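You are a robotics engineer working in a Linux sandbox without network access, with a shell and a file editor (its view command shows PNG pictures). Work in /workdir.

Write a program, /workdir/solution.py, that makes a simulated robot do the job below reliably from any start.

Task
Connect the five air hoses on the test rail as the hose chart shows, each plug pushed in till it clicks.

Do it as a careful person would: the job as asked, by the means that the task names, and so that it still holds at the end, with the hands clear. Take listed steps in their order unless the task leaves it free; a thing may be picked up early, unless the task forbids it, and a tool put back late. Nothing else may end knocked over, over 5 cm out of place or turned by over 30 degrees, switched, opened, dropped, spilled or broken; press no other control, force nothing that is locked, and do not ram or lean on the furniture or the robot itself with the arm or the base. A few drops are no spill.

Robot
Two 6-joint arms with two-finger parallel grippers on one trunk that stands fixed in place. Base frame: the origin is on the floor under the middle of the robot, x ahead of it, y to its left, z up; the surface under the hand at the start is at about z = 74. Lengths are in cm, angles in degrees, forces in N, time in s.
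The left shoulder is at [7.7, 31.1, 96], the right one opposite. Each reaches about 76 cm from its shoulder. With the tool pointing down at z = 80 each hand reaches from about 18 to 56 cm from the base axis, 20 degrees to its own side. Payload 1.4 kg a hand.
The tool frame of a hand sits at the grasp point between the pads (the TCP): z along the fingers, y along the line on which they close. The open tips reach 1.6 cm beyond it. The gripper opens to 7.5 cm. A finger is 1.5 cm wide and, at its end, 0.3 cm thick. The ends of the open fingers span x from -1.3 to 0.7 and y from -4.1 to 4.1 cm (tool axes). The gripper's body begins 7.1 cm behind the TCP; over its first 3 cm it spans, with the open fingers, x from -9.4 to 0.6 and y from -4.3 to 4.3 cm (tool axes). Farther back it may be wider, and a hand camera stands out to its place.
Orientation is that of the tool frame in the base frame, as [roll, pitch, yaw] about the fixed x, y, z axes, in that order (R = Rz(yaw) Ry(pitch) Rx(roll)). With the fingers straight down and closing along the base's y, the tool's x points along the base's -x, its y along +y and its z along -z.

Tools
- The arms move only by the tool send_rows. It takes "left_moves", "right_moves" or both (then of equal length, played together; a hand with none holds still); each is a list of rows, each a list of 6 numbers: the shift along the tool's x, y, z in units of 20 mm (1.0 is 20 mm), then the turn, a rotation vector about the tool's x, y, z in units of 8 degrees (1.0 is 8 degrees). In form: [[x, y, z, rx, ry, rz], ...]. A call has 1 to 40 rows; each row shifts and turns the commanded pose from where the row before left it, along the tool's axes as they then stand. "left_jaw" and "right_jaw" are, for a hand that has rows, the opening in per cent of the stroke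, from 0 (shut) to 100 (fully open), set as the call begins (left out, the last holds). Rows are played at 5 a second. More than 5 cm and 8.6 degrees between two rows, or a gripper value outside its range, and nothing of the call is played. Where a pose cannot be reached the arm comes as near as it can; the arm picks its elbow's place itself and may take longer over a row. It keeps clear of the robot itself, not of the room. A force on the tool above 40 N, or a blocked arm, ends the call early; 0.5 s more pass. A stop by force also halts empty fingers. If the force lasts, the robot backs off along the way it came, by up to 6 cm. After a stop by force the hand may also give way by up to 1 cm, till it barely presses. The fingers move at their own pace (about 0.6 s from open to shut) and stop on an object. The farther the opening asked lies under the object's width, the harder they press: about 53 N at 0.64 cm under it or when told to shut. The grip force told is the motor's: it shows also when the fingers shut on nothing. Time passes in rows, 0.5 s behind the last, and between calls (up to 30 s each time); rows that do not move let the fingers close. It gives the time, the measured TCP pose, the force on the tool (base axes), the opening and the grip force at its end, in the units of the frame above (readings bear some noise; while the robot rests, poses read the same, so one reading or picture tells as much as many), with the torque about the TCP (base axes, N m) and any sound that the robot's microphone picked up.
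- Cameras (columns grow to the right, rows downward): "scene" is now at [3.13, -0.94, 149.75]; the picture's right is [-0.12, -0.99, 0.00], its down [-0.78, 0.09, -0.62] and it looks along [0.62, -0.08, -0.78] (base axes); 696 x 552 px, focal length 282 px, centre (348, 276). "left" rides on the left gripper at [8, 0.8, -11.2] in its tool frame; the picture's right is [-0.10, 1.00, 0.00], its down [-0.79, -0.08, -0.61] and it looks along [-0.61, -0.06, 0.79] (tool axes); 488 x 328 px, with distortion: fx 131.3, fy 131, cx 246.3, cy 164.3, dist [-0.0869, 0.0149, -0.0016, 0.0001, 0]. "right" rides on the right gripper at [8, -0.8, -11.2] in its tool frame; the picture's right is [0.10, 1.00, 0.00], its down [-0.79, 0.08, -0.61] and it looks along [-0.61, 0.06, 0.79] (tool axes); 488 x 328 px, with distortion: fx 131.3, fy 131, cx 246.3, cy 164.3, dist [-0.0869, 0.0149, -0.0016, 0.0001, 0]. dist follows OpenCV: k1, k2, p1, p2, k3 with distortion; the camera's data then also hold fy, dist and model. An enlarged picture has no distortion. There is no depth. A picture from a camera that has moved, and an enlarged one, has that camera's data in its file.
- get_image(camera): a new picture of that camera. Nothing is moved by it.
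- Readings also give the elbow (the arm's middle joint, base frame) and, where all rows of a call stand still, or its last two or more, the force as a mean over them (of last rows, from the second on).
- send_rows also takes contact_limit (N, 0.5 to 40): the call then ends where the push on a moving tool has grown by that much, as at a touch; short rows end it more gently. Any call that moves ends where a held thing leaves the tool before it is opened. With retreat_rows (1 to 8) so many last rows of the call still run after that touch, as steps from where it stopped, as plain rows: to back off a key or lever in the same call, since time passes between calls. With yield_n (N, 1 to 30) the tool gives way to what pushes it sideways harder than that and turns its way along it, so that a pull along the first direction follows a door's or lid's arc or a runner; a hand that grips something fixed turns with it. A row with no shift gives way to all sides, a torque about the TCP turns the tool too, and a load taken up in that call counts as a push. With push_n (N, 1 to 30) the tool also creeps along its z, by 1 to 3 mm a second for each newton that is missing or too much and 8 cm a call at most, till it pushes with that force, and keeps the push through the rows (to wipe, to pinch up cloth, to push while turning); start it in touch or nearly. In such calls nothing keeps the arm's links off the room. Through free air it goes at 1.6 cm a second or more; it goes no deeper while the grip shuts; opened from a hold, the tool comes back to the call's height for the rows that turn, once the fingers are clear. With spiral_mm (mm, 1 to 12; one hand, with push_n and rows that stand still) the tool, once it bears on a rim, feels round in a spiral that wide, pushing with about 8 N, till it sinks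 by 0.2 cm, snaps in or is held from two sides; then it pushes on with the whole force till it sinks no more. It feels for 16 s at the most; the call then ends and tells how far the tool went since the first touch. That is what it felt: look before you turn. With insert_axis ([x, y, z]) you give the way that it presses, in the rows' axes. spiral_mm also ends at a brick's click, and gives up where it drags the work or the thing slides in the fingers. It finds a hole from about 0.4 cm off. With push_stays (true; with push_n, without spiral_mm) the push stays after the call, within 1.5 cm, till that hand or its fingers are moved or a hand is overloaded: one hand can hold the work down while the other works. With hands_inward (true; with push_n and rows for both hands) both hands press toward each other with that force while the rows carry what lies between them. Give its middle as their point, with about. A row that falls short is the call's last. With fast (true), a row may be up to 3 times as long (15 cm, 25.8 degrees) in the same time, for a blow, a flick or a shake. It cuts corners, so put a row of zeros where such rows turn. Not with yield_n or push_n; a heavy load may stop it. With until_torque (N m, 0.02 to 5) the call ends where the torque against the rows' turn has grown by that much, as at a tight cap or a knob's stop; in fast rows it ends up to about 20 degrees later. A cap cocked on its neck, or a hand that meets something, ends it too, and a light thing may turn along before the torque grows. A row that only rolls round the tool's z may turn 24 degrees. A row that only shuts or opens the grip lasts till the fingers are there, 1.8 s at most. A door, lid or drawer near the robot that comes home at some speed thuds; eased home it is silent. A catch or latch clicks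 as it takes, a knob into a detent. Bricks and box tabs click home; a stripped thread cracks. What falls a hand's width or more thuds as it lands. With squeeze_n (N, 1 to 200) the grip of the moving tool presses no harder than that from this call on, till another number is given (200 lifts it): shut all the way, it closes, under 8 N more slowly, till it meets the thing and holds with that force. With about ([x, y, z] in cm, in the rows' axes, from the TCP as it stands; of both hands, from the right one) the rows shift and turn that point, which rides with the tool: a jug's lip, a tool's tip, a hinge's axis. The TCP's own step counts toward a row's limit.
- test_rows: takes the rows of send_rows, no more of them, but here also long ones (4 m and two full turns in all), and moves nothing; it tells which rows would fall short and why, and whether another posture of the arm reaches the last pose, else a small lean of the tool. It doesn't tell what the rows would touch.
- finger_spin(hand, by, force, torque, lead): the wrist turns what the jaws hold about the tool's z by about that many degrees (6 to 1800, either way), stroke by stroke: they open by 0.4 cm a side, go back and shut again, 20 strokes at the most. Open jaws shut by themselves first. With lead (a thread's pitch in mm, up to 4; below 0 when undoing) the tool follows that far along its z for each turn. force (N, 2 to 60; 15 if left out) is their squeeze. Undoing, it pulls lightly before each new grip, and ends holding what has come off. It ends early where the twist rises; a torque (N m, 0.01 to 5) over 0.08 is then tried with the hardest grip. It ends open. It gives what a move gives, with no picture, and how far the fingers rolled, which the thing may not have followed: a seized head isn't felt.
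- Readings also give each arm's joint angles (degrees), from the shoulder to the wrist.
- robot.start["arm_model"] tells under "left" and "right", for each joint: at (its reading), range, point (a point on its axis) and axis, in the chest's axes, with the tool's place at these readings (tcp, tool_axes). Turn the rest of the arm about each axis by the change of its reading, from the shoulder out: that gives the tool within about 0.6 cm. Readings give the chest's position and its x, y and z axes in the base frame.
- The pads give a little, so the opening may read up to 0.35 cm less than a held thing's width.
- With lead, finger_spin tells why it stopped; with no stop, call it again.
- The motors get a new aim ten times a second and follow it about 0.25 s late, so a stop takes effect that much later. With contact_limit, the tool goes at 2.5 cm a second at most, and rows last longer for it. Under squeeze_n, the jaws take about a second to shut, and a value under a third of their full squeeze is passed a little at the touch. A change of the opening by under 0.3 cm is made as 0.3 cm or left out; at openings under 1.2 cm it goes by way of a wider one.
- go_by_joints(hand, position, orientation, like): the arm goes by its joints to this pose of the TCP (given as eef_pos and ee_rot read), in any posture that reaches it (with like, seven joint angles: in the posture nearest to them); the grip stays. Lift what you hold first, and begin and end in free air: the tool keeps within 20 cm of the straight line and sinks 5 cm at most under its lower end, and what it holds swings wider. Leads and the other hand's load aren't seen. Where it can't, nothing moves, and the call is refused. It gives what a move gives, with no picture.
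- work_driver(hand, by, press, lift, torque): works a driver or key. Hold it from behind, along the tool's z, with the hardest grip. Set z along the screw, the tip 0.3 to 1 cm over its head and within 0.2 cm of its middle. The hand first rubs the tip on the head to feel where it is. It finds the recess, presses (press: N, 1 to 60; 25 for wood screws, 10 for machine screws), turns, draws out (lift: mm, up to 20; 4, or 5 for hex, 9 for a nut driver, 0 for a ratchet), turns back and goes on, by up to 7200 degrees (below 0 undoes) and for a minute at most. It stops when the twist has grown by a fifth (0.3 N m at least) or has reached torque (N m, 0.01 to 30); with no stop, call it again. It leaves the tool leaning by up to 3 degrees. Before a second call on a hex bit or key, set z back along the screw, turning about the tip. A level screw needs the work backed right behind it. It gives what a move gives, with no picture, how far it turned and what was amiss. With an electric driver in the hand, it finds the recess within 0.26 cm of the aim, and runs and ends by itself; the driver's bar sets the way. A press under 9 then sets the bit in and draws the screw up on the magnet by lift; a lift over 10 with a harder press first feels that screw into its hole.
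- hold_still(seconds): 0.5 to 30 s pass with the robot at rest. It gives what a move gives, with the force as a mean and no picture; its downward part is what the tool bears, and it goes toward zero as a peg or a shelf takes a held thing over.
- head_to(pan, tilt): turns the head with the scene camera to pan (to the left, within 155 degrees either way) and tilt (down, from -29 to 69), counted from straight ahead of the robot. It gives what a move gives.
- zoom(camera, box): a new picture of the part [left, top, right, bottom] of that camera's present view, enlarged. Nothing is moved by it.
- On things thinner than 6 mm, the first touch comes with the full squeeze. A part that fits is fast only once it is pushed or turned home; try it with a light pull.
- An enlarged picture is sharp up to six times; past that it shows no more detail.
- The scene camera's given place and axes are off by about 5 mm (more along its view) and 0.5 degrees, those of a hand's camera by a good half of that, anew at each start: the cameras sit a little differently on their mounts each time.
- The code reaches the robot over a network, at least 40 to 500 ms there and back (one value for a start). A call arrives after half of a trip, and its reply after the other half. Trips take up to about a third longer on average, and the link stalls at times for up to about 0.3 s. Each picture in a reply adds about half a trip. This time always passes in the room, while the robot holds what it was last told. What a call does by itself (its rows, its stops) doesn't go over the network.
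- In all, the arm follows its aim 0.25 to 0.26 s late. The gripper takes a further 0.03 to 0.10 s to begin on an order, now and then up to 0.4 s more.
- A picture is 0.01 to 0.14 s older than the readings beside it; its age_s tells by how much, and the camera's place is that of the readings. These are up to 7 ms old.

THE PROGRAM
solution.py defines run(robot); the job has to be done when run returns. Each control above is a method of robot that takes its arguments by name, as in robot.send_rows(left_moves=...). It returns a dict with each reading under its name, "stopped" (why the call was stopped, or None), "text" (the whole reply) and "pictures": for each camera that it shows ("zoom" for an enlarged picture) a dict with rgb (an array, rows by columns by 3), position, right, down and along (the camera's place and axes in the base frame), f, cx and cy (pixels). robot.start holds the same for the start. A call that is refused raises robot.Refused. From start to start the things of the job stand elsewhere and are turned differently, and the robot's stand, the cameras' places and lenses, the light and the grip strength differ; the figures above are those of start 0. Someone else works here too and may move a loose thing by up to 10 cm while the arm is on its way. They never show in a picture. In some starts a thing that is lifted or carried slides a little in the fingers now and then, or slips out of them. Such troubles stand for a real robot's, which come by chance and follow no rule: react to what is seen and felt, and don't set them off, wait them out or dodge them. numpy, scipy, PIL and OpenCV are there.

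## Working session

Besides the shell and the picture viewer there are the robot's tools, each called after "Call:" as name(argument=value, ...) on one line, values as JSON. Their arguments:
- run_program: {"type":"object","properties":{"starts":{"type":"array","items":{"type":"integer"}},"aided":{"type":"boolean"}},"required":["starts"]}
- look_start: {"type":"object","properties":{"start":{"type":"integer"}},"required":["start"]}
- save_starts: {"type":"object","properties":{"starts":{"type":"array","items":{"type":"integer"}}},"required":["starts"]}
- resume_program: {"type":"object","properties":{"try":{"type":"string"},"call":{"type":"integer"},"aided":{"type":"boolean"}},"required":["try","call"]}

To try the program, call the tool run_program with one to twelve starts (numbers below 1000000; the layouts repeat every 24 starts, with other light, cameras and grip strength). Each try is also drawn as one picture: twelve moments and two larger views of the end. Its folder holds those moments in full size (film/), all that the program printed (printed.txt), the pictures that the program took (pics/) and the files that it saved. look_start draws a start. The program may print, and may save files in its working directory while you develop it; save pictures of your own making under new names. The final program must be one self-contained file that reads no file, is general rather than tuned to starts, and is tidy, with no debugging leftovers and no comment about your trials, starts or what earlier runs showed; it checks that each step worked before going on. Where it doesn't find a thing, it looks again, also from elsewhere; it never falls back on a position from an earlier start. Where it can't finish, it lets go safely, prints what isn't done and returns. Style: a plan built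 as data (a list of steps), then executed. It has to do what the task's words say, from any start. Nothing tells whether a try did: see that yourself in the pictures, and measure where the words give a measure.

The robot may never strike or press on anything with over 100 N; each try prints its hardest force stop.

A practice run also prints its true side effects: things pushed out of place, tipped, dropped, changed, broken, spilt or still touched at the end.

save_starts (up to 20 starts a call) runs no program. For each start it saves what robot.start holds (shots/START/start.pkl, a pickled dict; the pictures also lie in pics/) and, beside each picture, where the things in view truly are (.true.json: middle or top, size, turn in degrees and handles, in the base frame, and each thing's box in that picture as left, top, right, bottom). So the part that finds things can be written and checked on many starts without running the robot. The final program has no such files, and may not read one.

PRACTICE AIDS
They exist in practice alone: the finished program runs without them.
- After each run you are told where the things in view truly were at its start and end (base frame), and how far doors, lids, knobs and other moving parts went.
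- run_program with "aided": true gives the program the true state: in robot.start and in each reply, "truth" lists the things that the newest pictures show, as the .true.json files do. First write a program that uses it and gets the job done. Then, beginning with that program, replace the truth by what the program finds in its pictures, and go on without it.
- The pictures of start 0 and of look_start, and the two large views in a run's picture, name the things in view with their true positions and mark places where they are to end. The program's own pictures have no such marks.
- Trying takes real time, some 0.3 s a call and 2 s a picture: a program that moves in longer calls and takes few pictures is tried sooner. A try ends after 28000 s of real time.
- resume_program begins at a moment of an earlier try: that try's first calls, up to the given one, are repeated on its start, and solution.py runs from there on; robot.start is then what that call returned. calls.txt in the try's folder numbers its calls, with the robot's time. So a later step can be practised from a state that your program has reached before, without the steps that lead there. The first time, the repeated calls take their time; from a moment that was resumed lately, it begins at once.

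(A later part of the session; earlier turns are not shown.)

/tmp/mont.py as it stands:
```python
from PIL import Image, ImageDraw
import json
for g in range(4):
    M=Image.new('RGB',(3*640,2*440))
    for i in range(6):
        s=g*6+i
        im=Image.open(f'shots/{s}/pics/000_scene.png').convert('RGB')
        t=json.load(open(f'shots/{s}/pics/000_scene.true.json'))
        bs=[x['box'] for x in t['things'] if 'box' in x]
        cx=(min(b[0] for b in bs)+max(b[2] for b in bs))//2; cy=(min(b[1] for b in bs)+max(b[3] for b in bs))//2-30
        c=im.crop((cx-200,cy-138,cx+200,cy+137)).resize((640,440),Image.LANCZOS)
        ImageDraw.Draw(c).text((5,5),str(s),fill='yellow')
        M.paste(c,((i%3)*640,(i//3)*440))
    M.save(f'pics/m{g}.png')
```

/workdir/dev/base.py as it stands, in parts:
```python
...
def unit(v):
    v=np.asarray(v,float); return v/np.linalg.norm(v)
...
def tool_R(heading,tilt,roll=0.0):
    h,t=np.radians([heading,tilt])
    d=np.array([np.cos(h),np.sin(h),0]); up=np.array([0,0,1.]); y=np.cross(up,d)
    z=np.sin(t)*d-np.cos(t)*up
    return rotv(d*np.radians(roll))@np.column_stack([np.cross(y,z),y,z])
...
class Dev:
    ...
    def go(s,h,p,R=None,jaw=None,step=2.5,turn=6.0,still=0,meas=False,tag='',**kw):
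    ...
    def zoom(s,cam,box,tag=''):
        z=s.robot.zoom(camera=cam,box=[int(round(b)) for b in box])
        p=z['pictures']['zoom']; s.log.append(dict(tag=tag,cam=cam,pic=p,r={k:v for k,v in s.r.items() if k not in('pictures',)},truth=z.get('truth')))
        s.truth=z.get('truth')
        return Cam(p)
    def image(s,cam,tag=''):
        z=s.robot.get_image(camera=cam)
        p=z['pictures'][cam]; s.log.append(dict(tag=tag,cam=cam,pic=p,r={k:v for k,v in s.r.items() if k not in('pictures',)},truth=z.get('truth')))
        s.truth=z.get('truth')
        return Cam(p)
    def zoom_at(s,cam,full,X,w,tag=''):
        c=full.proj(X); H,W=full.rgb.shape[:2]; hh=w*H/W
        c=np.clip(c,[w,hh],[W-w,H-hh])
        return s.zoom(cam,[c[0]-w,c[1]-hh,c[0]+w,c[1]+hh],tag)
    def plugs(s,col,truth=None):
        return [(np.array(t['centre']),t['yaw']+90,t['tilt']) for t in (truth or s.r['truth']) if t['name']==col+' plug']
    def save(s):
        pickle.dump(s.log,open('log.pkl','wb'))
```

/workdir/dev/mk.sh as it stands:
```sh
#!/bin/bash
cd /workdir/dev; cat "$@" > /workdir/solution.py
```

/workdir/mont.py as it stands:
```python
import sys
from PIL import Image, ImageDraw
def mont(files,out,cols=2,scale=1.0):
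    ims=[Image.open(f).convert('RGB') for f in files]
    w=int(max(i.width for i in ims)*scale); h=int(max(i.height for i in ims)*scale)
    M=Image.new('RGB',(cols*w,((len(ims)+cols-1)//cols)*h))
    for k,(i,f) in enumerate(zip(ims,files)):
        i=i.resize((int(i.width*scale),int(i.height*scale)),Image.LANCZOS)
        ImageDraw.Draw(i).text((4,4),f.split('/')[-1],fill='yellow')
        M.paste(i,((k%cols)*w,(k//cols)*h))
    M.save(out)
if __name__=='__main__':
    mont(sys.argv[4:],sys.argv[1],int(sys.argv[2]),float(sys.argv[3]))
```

View /workdir/pics/a.png

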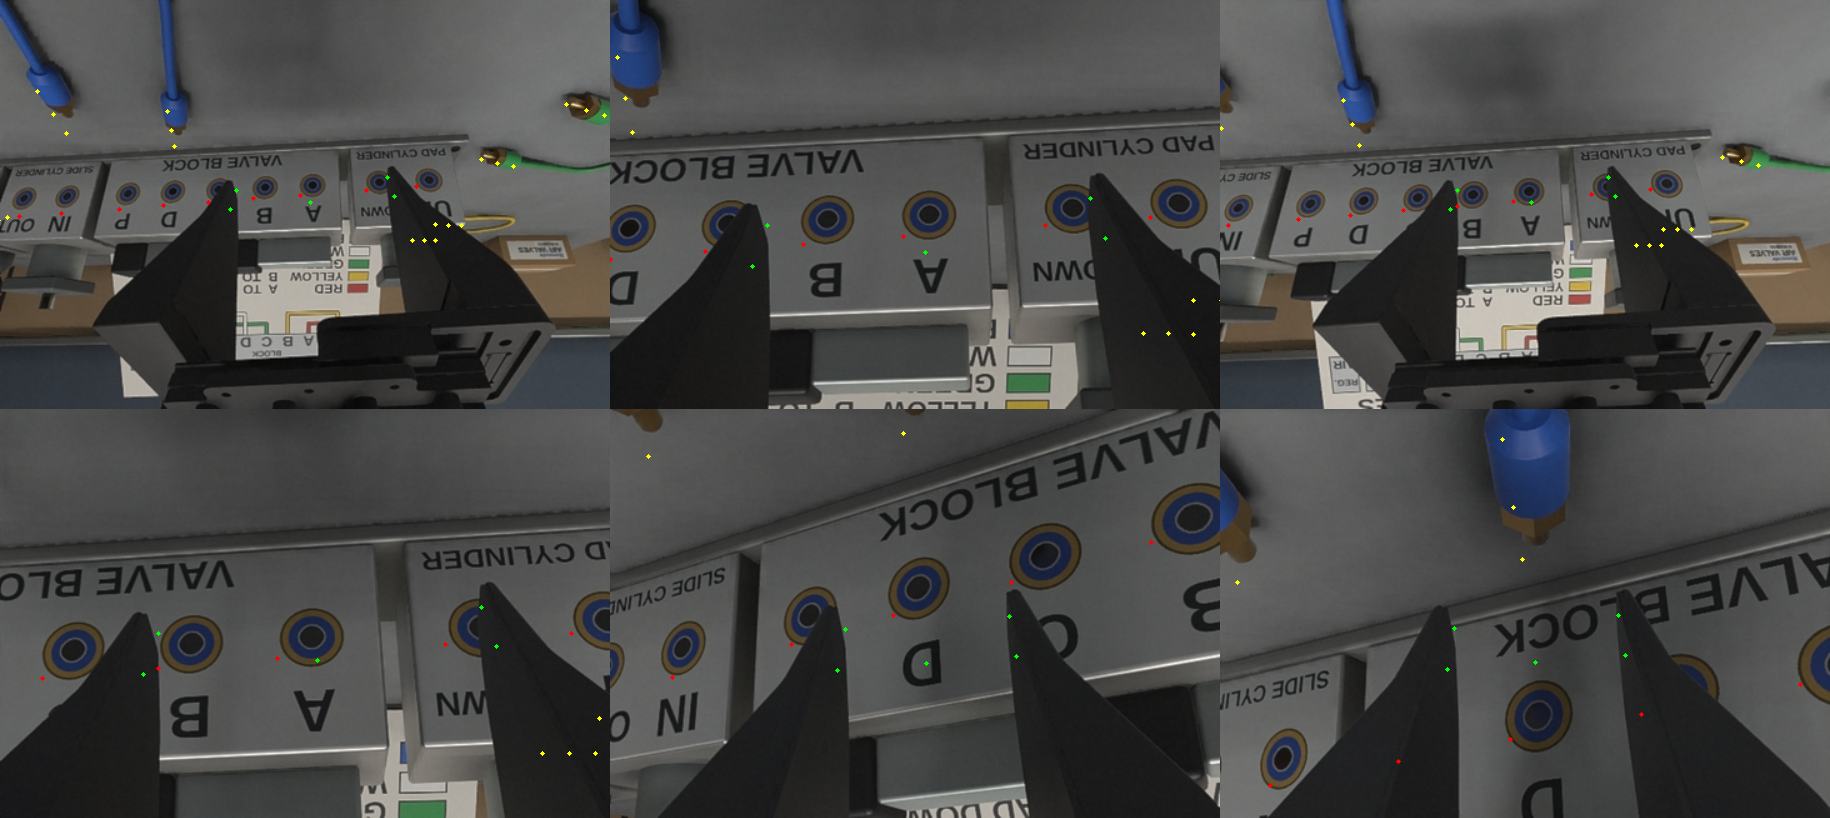

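```bash
cd /workdir/dev && cat >> base.py <<'E'
class Kin:
    def __init__(s,start,h):
        m=start['arm_model'][h]; s.idx=[i for i in range(7) if np.linalg.norm(m['axis'][i])>0.5]
        c=np.array(start['chest position']); A=np.array(start['chest axes']).T
        s.q0=np.radians(np.array(m['at'])[s.idx]); s.lim=np.radians(np.array(m['range'])[s.idx])
        s.pt=np.array(m['point'])[s.idx]@A.T+c; s.ax=np.array([unit(a) for a in np.array(m['axis'])[s.idx]])@A.T
        s.p0=A@np.array(m['tcp'])+c; u,_,v=np.linalg.svd(A@np.array(m['tool_axes']).T); s.R0=u@v
    def fk(s,q):
        R=np.eye(3); t=np.zeros(3); P=[]; A=[]
        for i in range(6):
            P.append(R@s.pt[i]+t); A.append(R@s.ax[i])
            Q=cv2.Rodrigues(s.ax[i]*(q[i]-s.q0[i]))[0]
            t=t+R@(s.pt[i]-Q@s.pt[i]); R=R@Q
        return R@s.p0+t,R@s.R0,np.array(P),np.array(A)
    def ik(s,p,R,q=None):
        q=s.q0.copy() if q is None else q.copy()
        for it in range(60):
            a,B,P,A=s.fk(q); e=np.r_[p-a,20*cv2.Rodrigues(R@B.T)[0].ravel()]
            if np.linalg.norm(e)<0.02: break
            J=np.vstack([np.cross(A,a-P).T,20*A.T])
            dq=np.linalg.solve(J.T@J+4*np.eye(6),J.T@e); dq*=min(1,0.4/np.abs(dq).max())
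            q=np.clip(q+dq,s.lim[:,0],s.lim[:,1])
        return q,np.linalg.norm(e)
E
cat > an4.py <<'E'
from base import *
st=pickle.load(open('../shots/3/start.pkl','rb'))
K=Kin(st,'left')
for tilt in (15,30,40):
  print('insertion, left arm, tilt',tilt)
  for x in (46,52,58):
    print(x,[ (y,(lambda r: 'X' if r[1]>0.1 else np.degrees(r[0][[2,3,4,5]]).round().astype(int).tolist())(K.ik(np.array([x,y,78.8]),tool_R(0,tilt)))) for y in (25,10,0,-10,-20,-28)])
for x,y in ((36,15),(36,30),(45,20),(45,32),(55,30),(62,27),(66,27),(70,30)):
  for tilt in (0,15,30):
    print(x,y,tilt,[hd for hd in range(-180,180,15) if K.ik(np.array([x,y,75.5]),tool_R(hd,tilt))[1]<0.1][::1].__repr__().replace(' ',''))
K=Kin(st,'right')
for hd in (60,75,90):
  for t in (30,45): 
    r=K.ik(np.array([42,-16,84]),tool_R(hd,t)); print(hd,t,np.degrees(r[0]),r[1])
E
python3 an4.py
```

```text
insertion, left arm, tilt 15
46 [(25, [102, 27, 92, 7]), (10, [87, 35, 97, 26]), (0, [63, 48, 99, 36]), (-10, 'X'), (-20, 'X'), (-28, 'X')]
52 [(25, [81, 36, 92, 6]), (10, [63, 46, 96, 23]), (0, [14, 71, 98, 32]), (-10, 'X'), (-20, 'X'), (-28, 'X')]
58 [(25, [52, 50, 91, 5]), (10, 'X'), (0, 'X'), (-10, 'X'), (-20, 'X'), (-28, 'X')]
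insertion, left arm, tilt 30
46 [(25, [121, 2, 94, 7]), (10, [106, 12, 104, 26]), (0, [85, 24, 109, 36]), (-10, [49, 45, 112, 44]), (-20, 'X'), (-28, 'X')]
52 [(25, [104, 9, 93, 6]), (10, [88, 19, 103, 23]), (0, [66, 32, 107, 32]), (-10, 'X'), (-20, 'X'), (-28, 'X')]
58 [(25, [83, 19, 93, 5]), (10, [66, 29, 101, 20]), (0, [27, 50, 105, 29]), (-10, 'X'), (-20, 'X'), (-28, 'X')]
insertion, left arm, tilt 40
46 [(25, [132, -16, 96, 7]), (10, [116, -5, 110, 25]), (0, [97, 9, 116, 35]), (-10, [66, 28, 120, 43]), (-20, 'X'), (-28, 'X')]
52 [(25, [116, -9, 95, 6]), (10, [101, 1, 107, 22]), (0, [81, 14, 113, 31]), (-10, [41, 37, 118, 38]), (-20, 'X'), (-28, 'X')]
58 [(25, [98, -1, 94, 5]), (10, [82, 9, 105, 19]), (0, [58, 24, 111, 27]), (-10, 'X'), (-20, 'X'), (-28, 'X')]
36 15 0 [-150,-135,-120,-105,-90,-75,-60,-45,-30,-15,0,15,30,45,60,75,90]
36 15 15 [-135,-120,-105,-90,-75,-60,-45,-30,-15,0,15,30,45,60,75,90]
36 15 30 [-120,-105,-90,-75,-60,-45,-30,-15,0,15,30,45,60,75]
36 30 0 [-120,-105,-90,-75,-60,-45,-30,-15,0,15,30,45,60,75,90,105,120]
36 30 15 [-105,-90,-75,-60,-45,-30,-15,0,15,30,45,60,75,90,105]
36 30 30 [-105,-90,-75,-60,-45,-30,-15,0,15,30,45,60,75,90,105]
45 20 0 [-135,-120,-105,-90,-75,-60,-45,-30,-15,0,15,30,45,60,75,90,105]
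45 20 15 [-120,-105,-90,-75,-60,-45,-30,-15,0,15,30,45,60,75,90]
45 20 30 [-120,-105,-90,-75,-60,-45,-30,-15,0,15,30,45,60,75,90]
45 32 0 [-120,-105,-90,-75,-60,-45,-30,-15,0,15,30,45,60,75,90,105,120]
45 32 15 [-105,-90,-75,-60,-45,-30,-15,0,15,30,45,60,75,90,105,120]
45 32 30 [-105,-90,-75,-60,-45,-30,-15,0,15,30,45,60,75,90,105]
55 30 0 [-120,-105,-90,-75,-60,-45,-30,-15,0,15,30,45,60,75,90,105,120]
55 30 15 [-105,-90,-75,-60,-45,-30,-15,0,15,30,45,60,75,90,105]
55 30 30 [-105,-90,-75,-60,-45,-30,-15,0,15,30,45,60,75,90,105]
62 27 0 []
62 27 15 []
62 27 30 [-60,-45,-30,-15,0,15,30,45,60]
66 27 0 []
66 27 15 []
66 27 30 [-30,-15,0,15,30]
70 30 0 []
70 30 15 []
70 30 30 []
60 30 [ 16.68  19.96 115.92  21.33  69.94 -39.26] 0.004572072266618996
60 45 [ 11.64  15.61 128.73   2.06  58.09 -38.52] 0.0013745931696021029
75 30 [ 15.5   22.85 111.    29.81  64.48 -55.8 ] 0.005644919793332179
75 45 [  9.53  20.32 120.15  16.95  49.96 -57.17] 0.01720666873987979
90 30 [ 14.8   26.6  104.81  40.2   61.09 -73.07] 0.007276175978614444
90 45 [  8.49  26.88 108.91  35.79  45.63 -78.1 ] 0.01236678303402641
```

```bash
cd /workdir/dev && cat > exp2.py <<'E'
def run(robot):
    d=Dev(robot)
    d.r=robot.head_to(pan=0,tilt=55)
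    sc=d.image('scene')
    h='left'
    p=d.plugs('blue')[0]
    R=tool_R(p[1],30); dd=np.array([np.cos(np.radians(p[1])),np.sin(np.radians(p[1])),0])
    d.go('right',[40,-18,90],tool_R(75,40),jaw=100)
    d.go('right',[40,-16,81],tool_R(75,40))
    rc=d.image('right')
    def look(t):
        d.zoom(h,[184,100,304,180],t); d.zoom('right',[134,70,354,218],t); d.zoom_at('scene',sc,[40,0,76],58,t)
        print(t,[(x['centre'],x.get('yaw'),x.get('tilt')) for x in d.truth if 'blue' in x['name']])
    d.go(h,[38,15,92],tool_R(0,30),jaw=45)
    g=p[0]-dd*1.2+[0,0.3,0]
    d.go(h,g+[0,0,5],R)
    d.go(h,g+[0,0,0.0],R,step=1)
    look('down')
    d.go(h,g+[0,0,-0.5],R,step=1)
    d.go(h,g+[0,0,-0.5],R,jaw=0,still=3)
    look('shut')
    d.go(h,g+[0,0,4],R,step=1)
    look('up4')
    d.go(h,g+[-3,0,10],tool_R(0,30),step=1)
    look('up10')
    d.go(h,g+[-3,0,22],step=1)
    d.zoom('right',[134,100,354,248],'hi');d.zoom(h,[124,20,364,180],'hi');d.image('scene')
    print([(x['centre'],x.get('yaw'),x.get('tilt')) for x in d.truth if 'blue' in x['name']])
    d.go(h,g+[-3,0,4],step=1)
    look('again')
    d.go(h,g+[-3,10,4],step=1)
    look('dragleft')
    d.go(h,g+[2,10,4],step=1)
    look('fwd')
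    d.save()
E
./mk.sh base.py exp2.py
```

```text
(no output)
```

Call:
run_program(starts=[3], aided=true)

```text
start 3: the program ran to its end; ended at 42 s after 40 calls; force stops 0; side effects: ar blue hose a is still touched; picture: runs/006_start3/film.png
truly, at the start (base frame, cm): red air hose middle [43.9, -29.7, 74.5]; red plug middle [37.7, -22.7, 74.8], turned 17.0 degrees; red plug middle [45.0, -20.4, 74.8], turned 17.0 degrees; yellow air hose middle [75.6, 38.0, 74.5]; yellow plug middle [77.2, 28.7, 74.8], turned 166.0 degrees; yellow plug middle [69.8, 30.5, 74.8], turned 166.0 degrees; green air hose middle [52.4, 38.9, 74.5]; green plug middle [52.3, 29.5, 74.8], turned 155.0 degrees; green plug middle [45.3, 32.7, 74.8], turned 156.0 degrees; white air hose middle [55.8, -37.7, 74.5]; white plug middle [49.6, -30.6, 74.8], turned 17.0 degrees; white plug middle [56.8, -28.4, 74.8], turned 17.0 degrees; blue air hose middle [34.0, 0.9, 74.5]; blue plug middle [43.4, 1.2, 74.8], turned -112.0 degrees; blue plug middle [40.6, -5.8, 74.8], turned -112.0 degrees
truly, at the end (base frame, cm): red air hose middle [43.9, -29.7, 74.5]; red plug middle [37.7, -22.7, 74.8], turned 17.0 degrees; red plug middle [45.0, -20.4, 74.8], turned 17.0 degrees; yellow air hose middle [75.6, 38.0, 74.5]; yellow plug middle [77.2, 28.7, 74.8], turned 166.0 degrees; yellow plug middle [69.8, 30.5, 74.8], turned 166.0 degrees; green air hose middle [52.4, 38.9, 74.5]; green plug middle [45.3, 32.7, 74.8], turned 156.0 degrees; white air hose middle [55.8, -37.7, 74.5]; white plug middle [49.6, -30.6, 74.8], turned 17.0 degrees; white plug middle [56.8, -28.4, 74.8], turned 17.0 degrees; blue air hose middle [34.1, 8.5, 76.1]; blue plug middle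 [44.8, 11.5, 78.6], turned -89.0 degrees; blue plug middle [38.0, -1.3, 74.8], turned -134.0 degrees; hose chart middle [77.6, -0.8, 87.3], turned -98.0 degrees
0.   0.72] [ 0.46 -0.59  0.21] F [0.7, -0.2, 2.7]  op 7.5 j [ 12  20   0 125  14  55 -56] 
 t 10.8 left at [37.48 15.39 91.75] err [-0.52  0.39 -0.25] [-0.09  0.8  -0.25] F [-3.6, 2.7, -0.8]  op 3.36 j [ 28   3   0 118  33 103  25] 
 t 13.1 left at [42.13  2.46 79.97] err [-0.16  0.51  0.17] [0.4  0.06 0.9 ] F [-3.9, 4.4, 1.1]  op 3.36 j [ 39  35   0 104  12  99  16] 
 t 14.8 left at [42.66  1.94 75.52] err [ 0.37 -0.01  0.72] [-0.33 -0.84  0.8 ] F [-0.5, 1.7, 2.5]  op 3.36 j [ 39  42   0 105   4  99  16] 
down [([34.0, 0.9, 74.5], None, None), ([43.4, 1.2, 74.8], -112.0, 90), ([40.6, -5.8, 74.8], -112.0, 90)]
 t 16.9 left at [42.71  1.91 75.22] err [ 0.42 -0.04  0.92] [-0.33 -0.84  0.8 ] F [-0.4, 0.6, 4.0]  op 3.38 j [ 39  42   0 105   3  99  16] 
 t 18.6 left at [42.8   2.21 75.18] err [0.51 0.26 0.88] [ 0.23 -1.06  1.05] F [-1.4, 1.8, 3.3] [-1.68, 1.92, 3.92] op 1.54 j [ 39  42   0 105   3 100  15] 
shut [([34.0, 0.9, 74.5], None, None), ([43.5, 1.7, 74.8], -110.0, 90), ([40.6, -5.8, 74.8], -112.0, 90)]
 t 21.4 left at [42.12  2.59 77.78] err [-0.17  0.64 -1.02] [1.26 0.79 0.69] F [0.9, -0.8, -3.7]  op 1.54 j [ 39  38   0 104  10  99  15] 
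up4 [([33.6, 0.9, 75.6], None, None), ([42.7, 2.0, 77.3], -111.0, 88), ([40.5, -6.0, 74.8], -112.0, 90)]
 t 24.9 left at [39.06  2.36 83.78] err [-0.23  0.41 -1.02] [ 0.62  1.   -0.36] F [-3.1, 3.8, -2.9]  op 1.54 j [ 44  30   0 102  27 110  40] 
up10 [([31.2, -1.7, 79.6], None, None), ([39.6, 1.9, 83.2], -90.0, 87), ([39.6, -6.0, 75.0], -105.0, 75)]
 t 29.1 left at [39.11  2.24 95.59] err [-0.18  0.29 -1.21] [ 0.97  1.39 -0.36] F [-2.3, 2.7, -4.4]  op 1.54 j [ 44  23   0  83  53 110  40] 
[([29.7, -0.1, 88.6], None, None), ([39.7, 1.6, 95.0], -90.0, 87), ([32.3, -3.7, 76.3], -169.0, 27)]
 t 34.5 left at [39.31  1.74 79.34] err [ 0.02 -0.21  0.54] [-0.35 -0.   -0.2 ] F [-1.0, 1.6, 1.6]  op 1.54 j [ 44  35   0 105  17 110  40] 
again [([30.7, -2.0, 76.3], None, None), ([39.9, 1.3, 78.8], -90.0, 89), ([38.3, -7.7, 74.8], -103.0, 90)]
 t 38.3 left at [39.11 11.96 78.31] err [-0.18  0.01 -0.49] [0.69 0.6  0.4 ] F [2.9, -3.4, -2.2]  op 1.54 j [ 32  26   0 124   5 106  29] 
dragleft [([30.6, 6.9, 75.8], None, None), ([39.8, 11.5, 78.0], -89.0, 88), ([37.4, -1.4, 74.8], -119.0, 90)]
 t 41.2 left at [44.09 11.88 78.92] err [-0.2  -0.07  0.12] [ 0.09 -0.4   0.25] F [-4.6, 1.5, 0.8]  op 1.54 j [ 28  31   0 114   8 104  25] 
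fwd [([34.1, 8.5, 76.1], None, None), ([44.8, 11.5, 78.6], -89.0, 89), ([38.0, -1.3, 74.8], -134.0, 90)]
```

```bash
cd /workdir/runs; d=$(ls -d * | tail -1); cd $d; cat printed.txt | head -12; cd pics; python3 /workdir/mont.py /workdir/pics/a.png 6 0.5 $(ls *zoom.png | head -12) $(ls *zoom.png | tail -9) $(ls *zoom.png | head -14 | tail -2) $(ls *scene.png | tail -1)
```

```text
 t 5.3 right at [ 39.71 -18.23  90.21] err [-0.29 -0.23  0.21] [-0.28  0.48 -0.88] F [-4.1, -0.5, -0.8]  op 7.5 j [  9  10   0 116  36  54 -60] 
 t 6.9 right at [ 40.15 -16.    81.72] err [0.15 0.   0.72] [ 0.46 -0.59  0.21] F [0.7, -0.2, 2.7]  op 7.5 j [ 12  20   0 125  14  55 -56] 
 t 10.8 left at [37.48 15.39 91.75] err [-0.52  0.39 -0.25] [-0.09  0.8  -0.25] F [-3.6, 2.7, -0.8]  op 3.36 j [ 28   3   0 118  33 103  25] 
 t 13.1 left at [42.13  2.46 79.97] err [-0.16  0.51  0.17] [0.4  0.06 0.9 ] F [-3.9, 4.4, 1.1]  op 3.36 j [ 39  35   0 104  12  99  16] 
 t 14.8 left at [42.66  1.94 75.52] err [ 0.37 -0.01  0.72] [-0.33 -0.84  0.8 ] F [-0.5, 1.7, 2.5]  op 3.36 j [ 39  42   0 105   4  99  16] 
down [([34.0, 0.9, 74.5], None, None), ([43.4, 1.2, 74.8], -112.0, 90), ([40.6, -5.8, 74.8], -112.0, 90)]
 t 16.9 left at [42.71  1.91 75.22] err [ 0.42 -0.04  0.92] [-0.33 -0.84  0.8 ] F [-0.4, 0.6, 4.0]  op 3.38 j [ 39  42   0 105   3  99  16] 
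 t 18.6 left at [42.8   2.21 75.18] err [0.51 0.26 0.88] [ 0.23 -1.06  1.05] F [-1.4, 1.8, 3.3] [-1.68, 1.92, 3.92] op 1.54 j [ 39  42   0 105   3 100  15] 
shut [([34.0, 0.9, 74.5], None, None), ([43.5, 1.7, 74.8], -110.0, 90), ([40.6, -5.8, 74.8], -112.0, 90)]
 t 21.4 left at [42.12  2.59 77.78] err [-0.17  0.64 -1.02] [1.26 0.79 0.69] F [0.9, -0.8, -3.7]  op 1.54 j [ 39  38   0 104  10  99  15] 
up4 [([33.6, 0.9, 75.6], None, None), ([42.7, 2.0, 77.3], -111.0, 88), ([40.5, -6.0, 74.8], -112.0, 90)]
 t 24.9 left at [39.06  2.36 83.78] err [-0.23  0.41 -1.02] [ 0.62  1.   -0.36] F [-3.1, 3.8, -2.9]  op 1.54 j [ 44  30   0 102  27 110  40] 
```

View /workdir/pics/a.png

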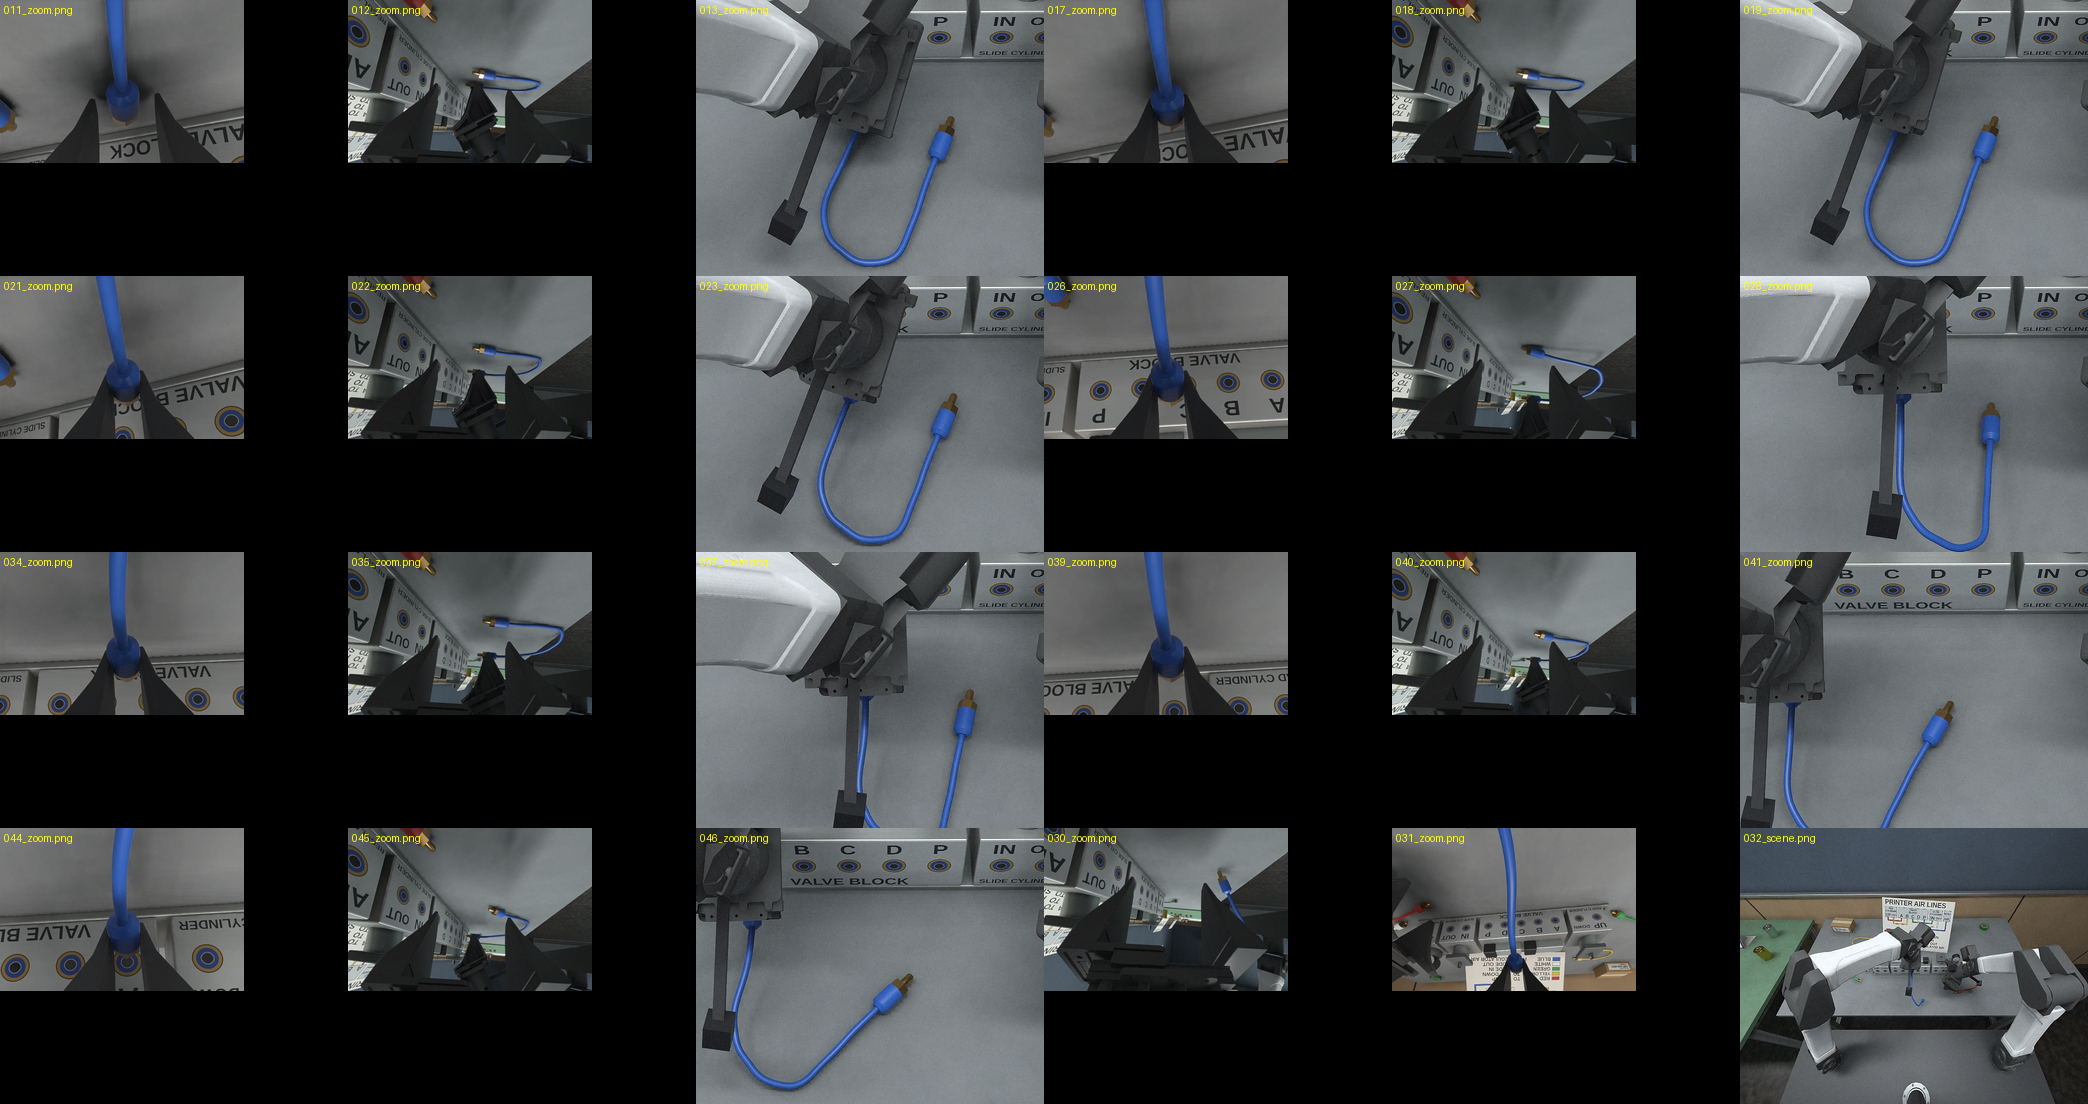

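```bash
cd /workdir/runs/006_start3/pics; python3 /workdir/mont.py /workdir/pics/a.png 2 1.7 011_zoom.png 017_zoom.png 044_zoom.png 035_zoom.png
```

```text
(no output)
```

View /workdir/pics/a.png

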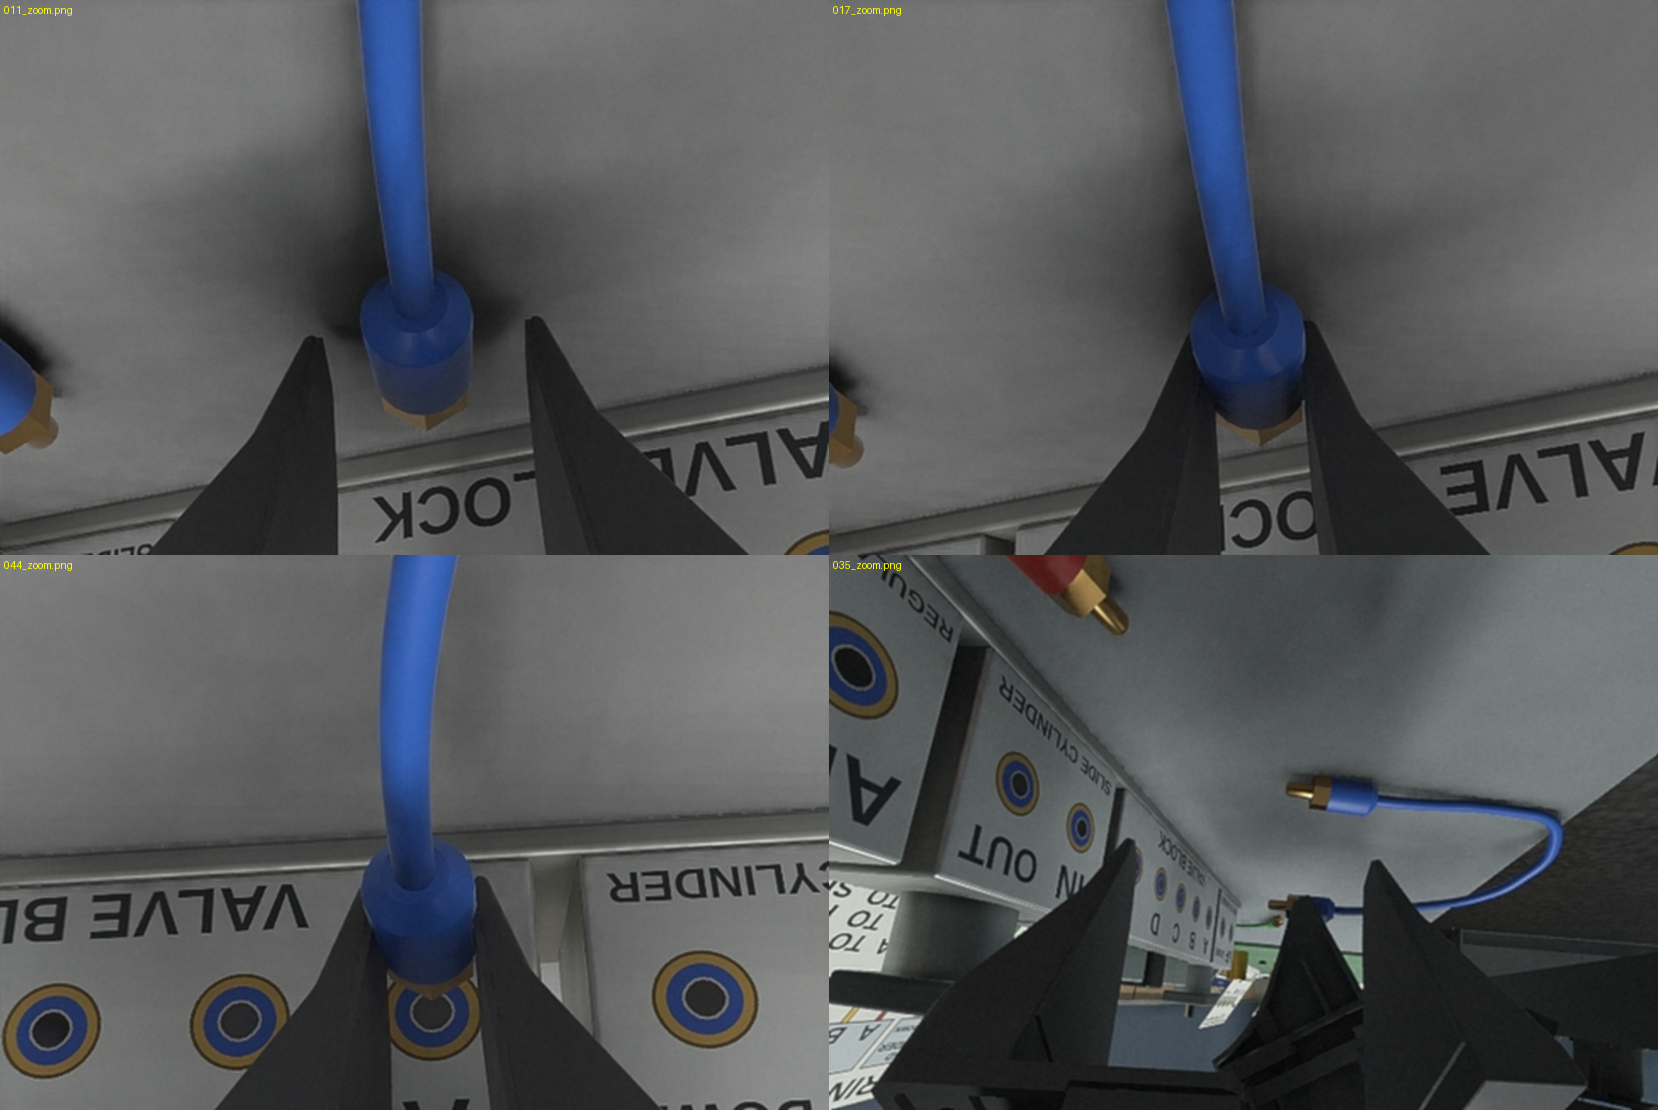

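```bash
cd /workdir/dev && cat > exp3.py <<'E'
def run(robot):
    d=Dev(robot); h='left'
    d.cmd[h]=(np.array([44.29,11.95,78.8]),tool_R(0,30))
    def plug():
        d.zoom(h,[204,110,284,164])
        p=max(d.plugs('blue',d.truth),key=lambda p:p[0][2]); print('   plug',p); return p[0]
    tgt=np.array([46.0,10.85,78.2])
    for i in range(3):
        p=plug()
        d.go(h,d.cmd[h][0]+(tgt-p),step=0.5)
    for i in range(12):
        plug()
        d.go(h,d.cmd[h][0]+[0.5,0,0],step=0.25,still=2)
    plug()
    d.go(h,d.cmd[h][0]+[-3.5,0,0],step=0.5,still=2)
    plug()
    d.go(h,d.cmd[h][0],jaw=40,still=3)
    plug()
    d.go(h,d.cmd[h][0]+[-3,0,8])
    d.go(h,[30,40,100])
    sc=d.image('scene'); d.zoom_at('scene',sc,[44,6,76],58)
    d.save()
E
./mk.sh base.py exp3.py
```

```text
(no output)
```

Call:
resume_program(try="006_start3", call=40, aided=true)

```text
start 3: the program ran to its end; ended at 81 s after 39 calls; force stops 0; side effects: none; picture: runs/007_start3/film.png
truly, at the start (base frame, cm): red air hose middle [43.9, -29.7, 74.5]; red plug middle [37.7, -22.7, 74.8], turned 17.0 degrees; red plug middle [45.0, -20.4, 74.8], turned 17.0 degrees; yellow air hose middle [75.6, 38.0, 74.5]; yellow plug middle [77.2, 28.7, 74.8], turned 166.0 degrees; yellow plug middle [69.8, 30.5, 74.8], turned 166.0 degrees; green air hose middle [52.4, 38.9, 74.5]; green plug middle [52.3, 29.5, 74.8], turned 155.0 degrees; green plug middle [45.3, 32.7, 74.8], turned 156.0 degrees; white air hose middle [55.8, -37.7, 74.5]; white plug middle [49.6, -30.6, 74.8], turned 17.0 degrees; white plug middle [56.8, -28.4, 74.8], turned 17.0 degrees; blue air hose middle [34.0, 0.9, 74.5]; blue plug middle [43.4, 1.2, 74.8], turned -112.0 degrees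; blue plug middle [40.6, -5.8, 74.8], turned -112.0 degrees
truly, at the end (base frame, cm): red air hose middle [43.9, -29.7, 74.5]; red plug middle [37.7, -22.7, 74.8], turned 17.0 degrees; red plug middle [45.0, -20.4, 74.8], turned 17.0 degrees; yellow air hose middle [75.6, 38.0, 74.5]; yellow plug middle [77.2, 28.7, 74.8], turned 166.0 degrees; yellow plug middle [69.8, 30.5, 74.8], turned 166.0 degrees; green air hose middle [52.4, 38.9, 74.5]; green plug middle [52.3, 29.5, 74.8], turned 155.0 degrees; green plug middle [45.3, 32.7, 74.8], turned 156.0 degrees; white air hose middle [55.8, -37.7, 74.5]; white plug middle [49.6, -30.6, 74.8], turned 17.0 degrees; white plug middle [56.8, -28.4, 74.8], turned 17.0 degrees; blue air hose middle [36.0, 8.1, 74.5]; blue plug middle [46.1, 9.0, 74.8], turned -110.0 degrees; blue plug middle [40.4, -1.3, 74.8], turned -133.0 degrees; hose chart middle [77.6, -0.8, 87.3], turned -98.0 degrees
] [ 0.71  2.   -0.31] F [-6.5, 0.4, 1.5] [-8.1, 2.03, 1.51] op 1.54 j [ 27  37   0 105  13 103  24] 
   plug (array([46.8, 11. , 77.8]), 0.0, 87)
 t 56.2 left at [46.3  11.46 78.01] err [-1.79  0.16 -0.39] [ 0.9   2.79 -0.52] F [-8.1, 2.1, 0.8] [-8.38, 2.33, 1.65] op 1.54 j [ 27  38   0 104  14 103  24] 
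   plug (array([46.8, 11. , 77.6]), 0.0, 86)
 t 58.1 left at [46.33 11.48 77.91] err [-2.26  0.18 -0.49] [ 1.02  3.99 -0.88] F [-8.4, 1.6, 1.1] [-9.5, 2.01, 1.95] op 1.54 j [ 27  38   0 102  16 102  23] 
   plug (array([46.8, 11. , 77.4]), -1.0, 85)
 t 59.9 left at [46.34 11.49 77.72] err [-2.75  0.19 -0.68] [ 1.31  4.98 -0.95] F [-10.0, 2.1, 1.1] [-10.37, 1.95, 1.43] op 1.54 j [ 27  39   0 101  18 102  23] 
   plug (array([46.8, 11. , 77.2]), -1.0, 84)
 t 62.0 left at [46.4  11.52 77.55] err [-3.19  0.22 -0.85] [ 1.44  6.08 -1.22] F [-10.0, 1.8, 1.3] [-11.13, 1.89, 1.81] op 1.54 j [ 27  40   0 100  19 101  23] 
   plug (array([46.8, 11. , 77. ]), -1.0, 83)
 t 63.9 left at [46.39 11.53 77.46] err [-3.7   0.23 -0.94] [ 1.74  6.87 -1.29] F [-13.2, 2.7, 3.2] [-14.66, 2.59, 3.63] op 1.54 j [ 26  41   0  99  20 101  23] 
   plug (array([46.8, 11.1, 76.9]), -1.0, 82)
 t 65.8 left at [46.31 11.59 77.52] err [-4.28  0.29 -0.88] [ 2.23  7.96 -1.29] F [-14.6, 2.0, 3.4] [-16.37, 2.39, 3.63] op 1.54 j [ 26  41   0  97  22 101  23] 
   plug (array([46.7, 11.1, 76.9]), -1.0, 81)
 t 67.7 left at [46.26 11.63 77.56] err [-4.83  0.33 -0.84] [ 2.53  8.85 -1.27] F [-15.8, 1.4, 5.0] [-17.48, 2.35, 4.74] op 1.54 j [ 26  42   0  96  24 101  23] 
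   plug (array([46.6, 11.2, 76.9]), -1.0, 80)
 t 69.6 left at [46.19 11.65 77.65] err [-5.4   0.35 -0.75] [ 2.79 10.03 -1.61] F [-19.6, 3.5, 7.0] [-21.35, 4.94, 6.64] op 1.54 j [ 26  42   0  95  26 100  22] 
   plug (array([46.5, 11.2, 77. ]), -2.0, 79)
 t 72.5 left at [46.28 11.54 77.1 ] err [-1.81  0.24 -1.3 ] [ 0.86  4.79 -1.18] F [3.5, -2.2, -1.7] [4.32, -2.61, -2.49] op 1.54 j [ 27  40   0 102  16 101  23] 
   plug (array([46.8, 11.1, 76.6]), -1.0, 84)
 t 74.5 left at [46.44 11.47 77.17] err [-1.65  0.17 -1.23] [ 0.67  4.39 -0.87] F [2.1, -1.9, -2.4] [1.51, -1.62, -1.5] op 3.04 j [ 27  40   0 102  15 101  23] 
   plug (array([46.1,  9. , 74.8]), -20.0, 90)
 t 76.5 left at [45.39 11.37 86.14] err [ 0.3   0.07 -0.26] [-0.09  0.4  -0.25] F [0.9, 0.3, -2.4]  op 3.04 j [ 28  25   0 103  25 103  25] 
 t 80.3 left at [29.78 39.82 99.56] err [-0.22 -0.18 -0.44] [0.08 0.9  0.55] F [0.3, -2.0, -3.1]  op 3.04 j [-27 -19   0 118  54  78 -23]
```

```bash
cd /workdir/runs; d=$(ls -d * | tail -1); cd $d; cut -c1-330 printed.txt | head -28; cd pics; ls *zoom.png | wc -l
```

```text
   plug (array([44.8, 11.5, 78.6]), 1.0, 89)
 t 44.0 left at [45.24 11.28 78.6 ] err [-0.25 -0.02  0.2 ] [ 0.09 -0.4   0.15] F [-7.0, 4.3, 2.0]  op 1.54 j [ 28  34   0 110   9 104  25] 
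   plug (array([45.9, 10.9, 78.3]), 1.0, 89)
 t 45.4 left at [45.37 11.28 78.46] err [-0.22  0.03  0.16] [ 0.17 -0.4   0.2 ] F [-4.9, 2.2, 0.0]  op 1.54 j [ 28  34   0 110   9 104  25] 
   plug (array([46. , 10.8, 78.1]), 1.0, 89)
 t 46.7 left at [45.36 11.29 78.47] err [-0.23 -0.01  0.07] [ 0.17 -0.3   0.2 ] F [-4.3, 0.9, -0.2]  op 1.54 j [ 28  34   0 110   9 104  25] 
   plug (array([46. , 10.9, 78.1]), 1.0, 89)
 t 48.6 left at [45.94 11.25 78.57] err [-0.15 -0.05  0.17] [ 0.09 -0.5   0.25] F [-4.4, 1.2, 0.3] [-4.46, 2.04, 0.9] op 1.54 j [ 28  35   0 108  10 104  25] 
   plug (array([46.6, 10.8, 78.2]), 1.0, 89)
 t 50.5 left at [46.22 11.38 78.5 ] err [-0.37  0.08  0.1 ] [0.17 0.   0.2 ] F [-5.5, 1.7, 1.2] [-5.11, 1.57, 1.03] op 1.54 j [ 28  35   0 107  10 104  24] 
   plug (array([46.8, 10.9, 78.2]), 1.0, 89)
 t 52.4 left at [46.23 11.41 78.3 ] err [-0.86  0.11 -0.1 ] [ 0.44  1.   -0.05] F [-5.7, 1.4, 0.0] [-6.53, 2.13, 1.07] op 1.54 j [ 27  36   0 106  12 103  24] 
   plug (array([46.8, 11. , 77.9]), 0.0, 88)
 t 54.3 left at [46.25 11.44 78.22] err [-1.34  0.14 -0.18] [ 0.71  2.   -0.31] F [-6.5, 0.4, 1.5] [-8.1, 2.03, 1.51] op 1.54 j [ 27  37   0 105  13 103  24] 
   plug (array([46.8, 11. , 77.8]), 0.0, 87)
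 t 56.2 left at [46.3  11.46 78.01] err [-1.79  0.16 -0.39] [ 0.9   2.79 -0.52] F [-8.1, 2.1, 0.8] [-8.38, 2.33, 1.65] op 1.54 j [ 27  38   0 104  14 103  24] 
   plug (array([46.8, 11. , 77.6]), 0.0, 86)
 t 58.1 left at [46.33 11.48 77.91] err [-2.26  0.18 -0.49] [ 1.02  3.99 -0.88] F [-8.4, 1.6, 1.1] [-9.5, 2.01, 1.95] op 1.54 j [ 27  38   0 102  16 102  23] 
   plug (array([46.8, 11. , 77.4]), -1.0, 85)
 t 59.9 left at [46.34 11.49 77.72] err [-2.75  0.19 -0.68] [ 1.31  4.98 -0.95] F [-10.0, 2.1, 1.1] [-10.37, 1.95, 1.43] op 1.54 j [ 27  39   0 101  18 102  23] 
   plug (array([46.8, 11. , 77.2]), -1.0, 84)
 t 62.0 left at [46.4  11.52 77.55] err [-3.19  0.22 -0.85] [ 1.44  6.08 -1.22] F [-10.0, 1.8, 1.3] [-11.13, 1.89, 1.81] op 1.54 j [ 27  40   0 100  19 101  23] 
   plug (array([46.8, 11. , 77. ]), -1.0, 83)
 t 63.9 left at [46.39 11.53 77.46] err [-3.7   0.23 -0.94] [ 1.74  6.87 -1.29] F [-13.2, 2.7, 3.2] [-14.66, 2.59, 3.63] op 1.54 j [ 26  41   0  99  20 101  23] 
   plug (array([46.8, 11.1, 76.9]), -1.0, 82)
 t 65.8 left at [46.31 11.59 77.52] err [-4.28  0.29 -0.88] [ 2.23  7.96 -1.29] F [-14.6, 2.0, 3.4] [-16.37, 2.39, 3.63] op 1.54 j [ 26  41   0  97  22 101  23] 
   plug (array([46.7, 11.1, 76.9]), -1.0, 81)
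 t 67.7 left at [46.26 11.63 77.56] err [-4.83  0.33 -0.84] [ 2.53  8.85 -1.27] F [-15.8, 1.4, 5.0] [-17.48, 2.35, 4.74] op 1.54 j [ 26  42   0  96  24 101  23] 
20
```

```bash
cd /workdir/runs/007_start3/pics; python3 /workdir/mont.py /workdir/pics/a.png 3 1.2 $(ls *zoom.png | sed -n '1p;4p;6p;9p;13p;17p')
```

```text
(no output)
```

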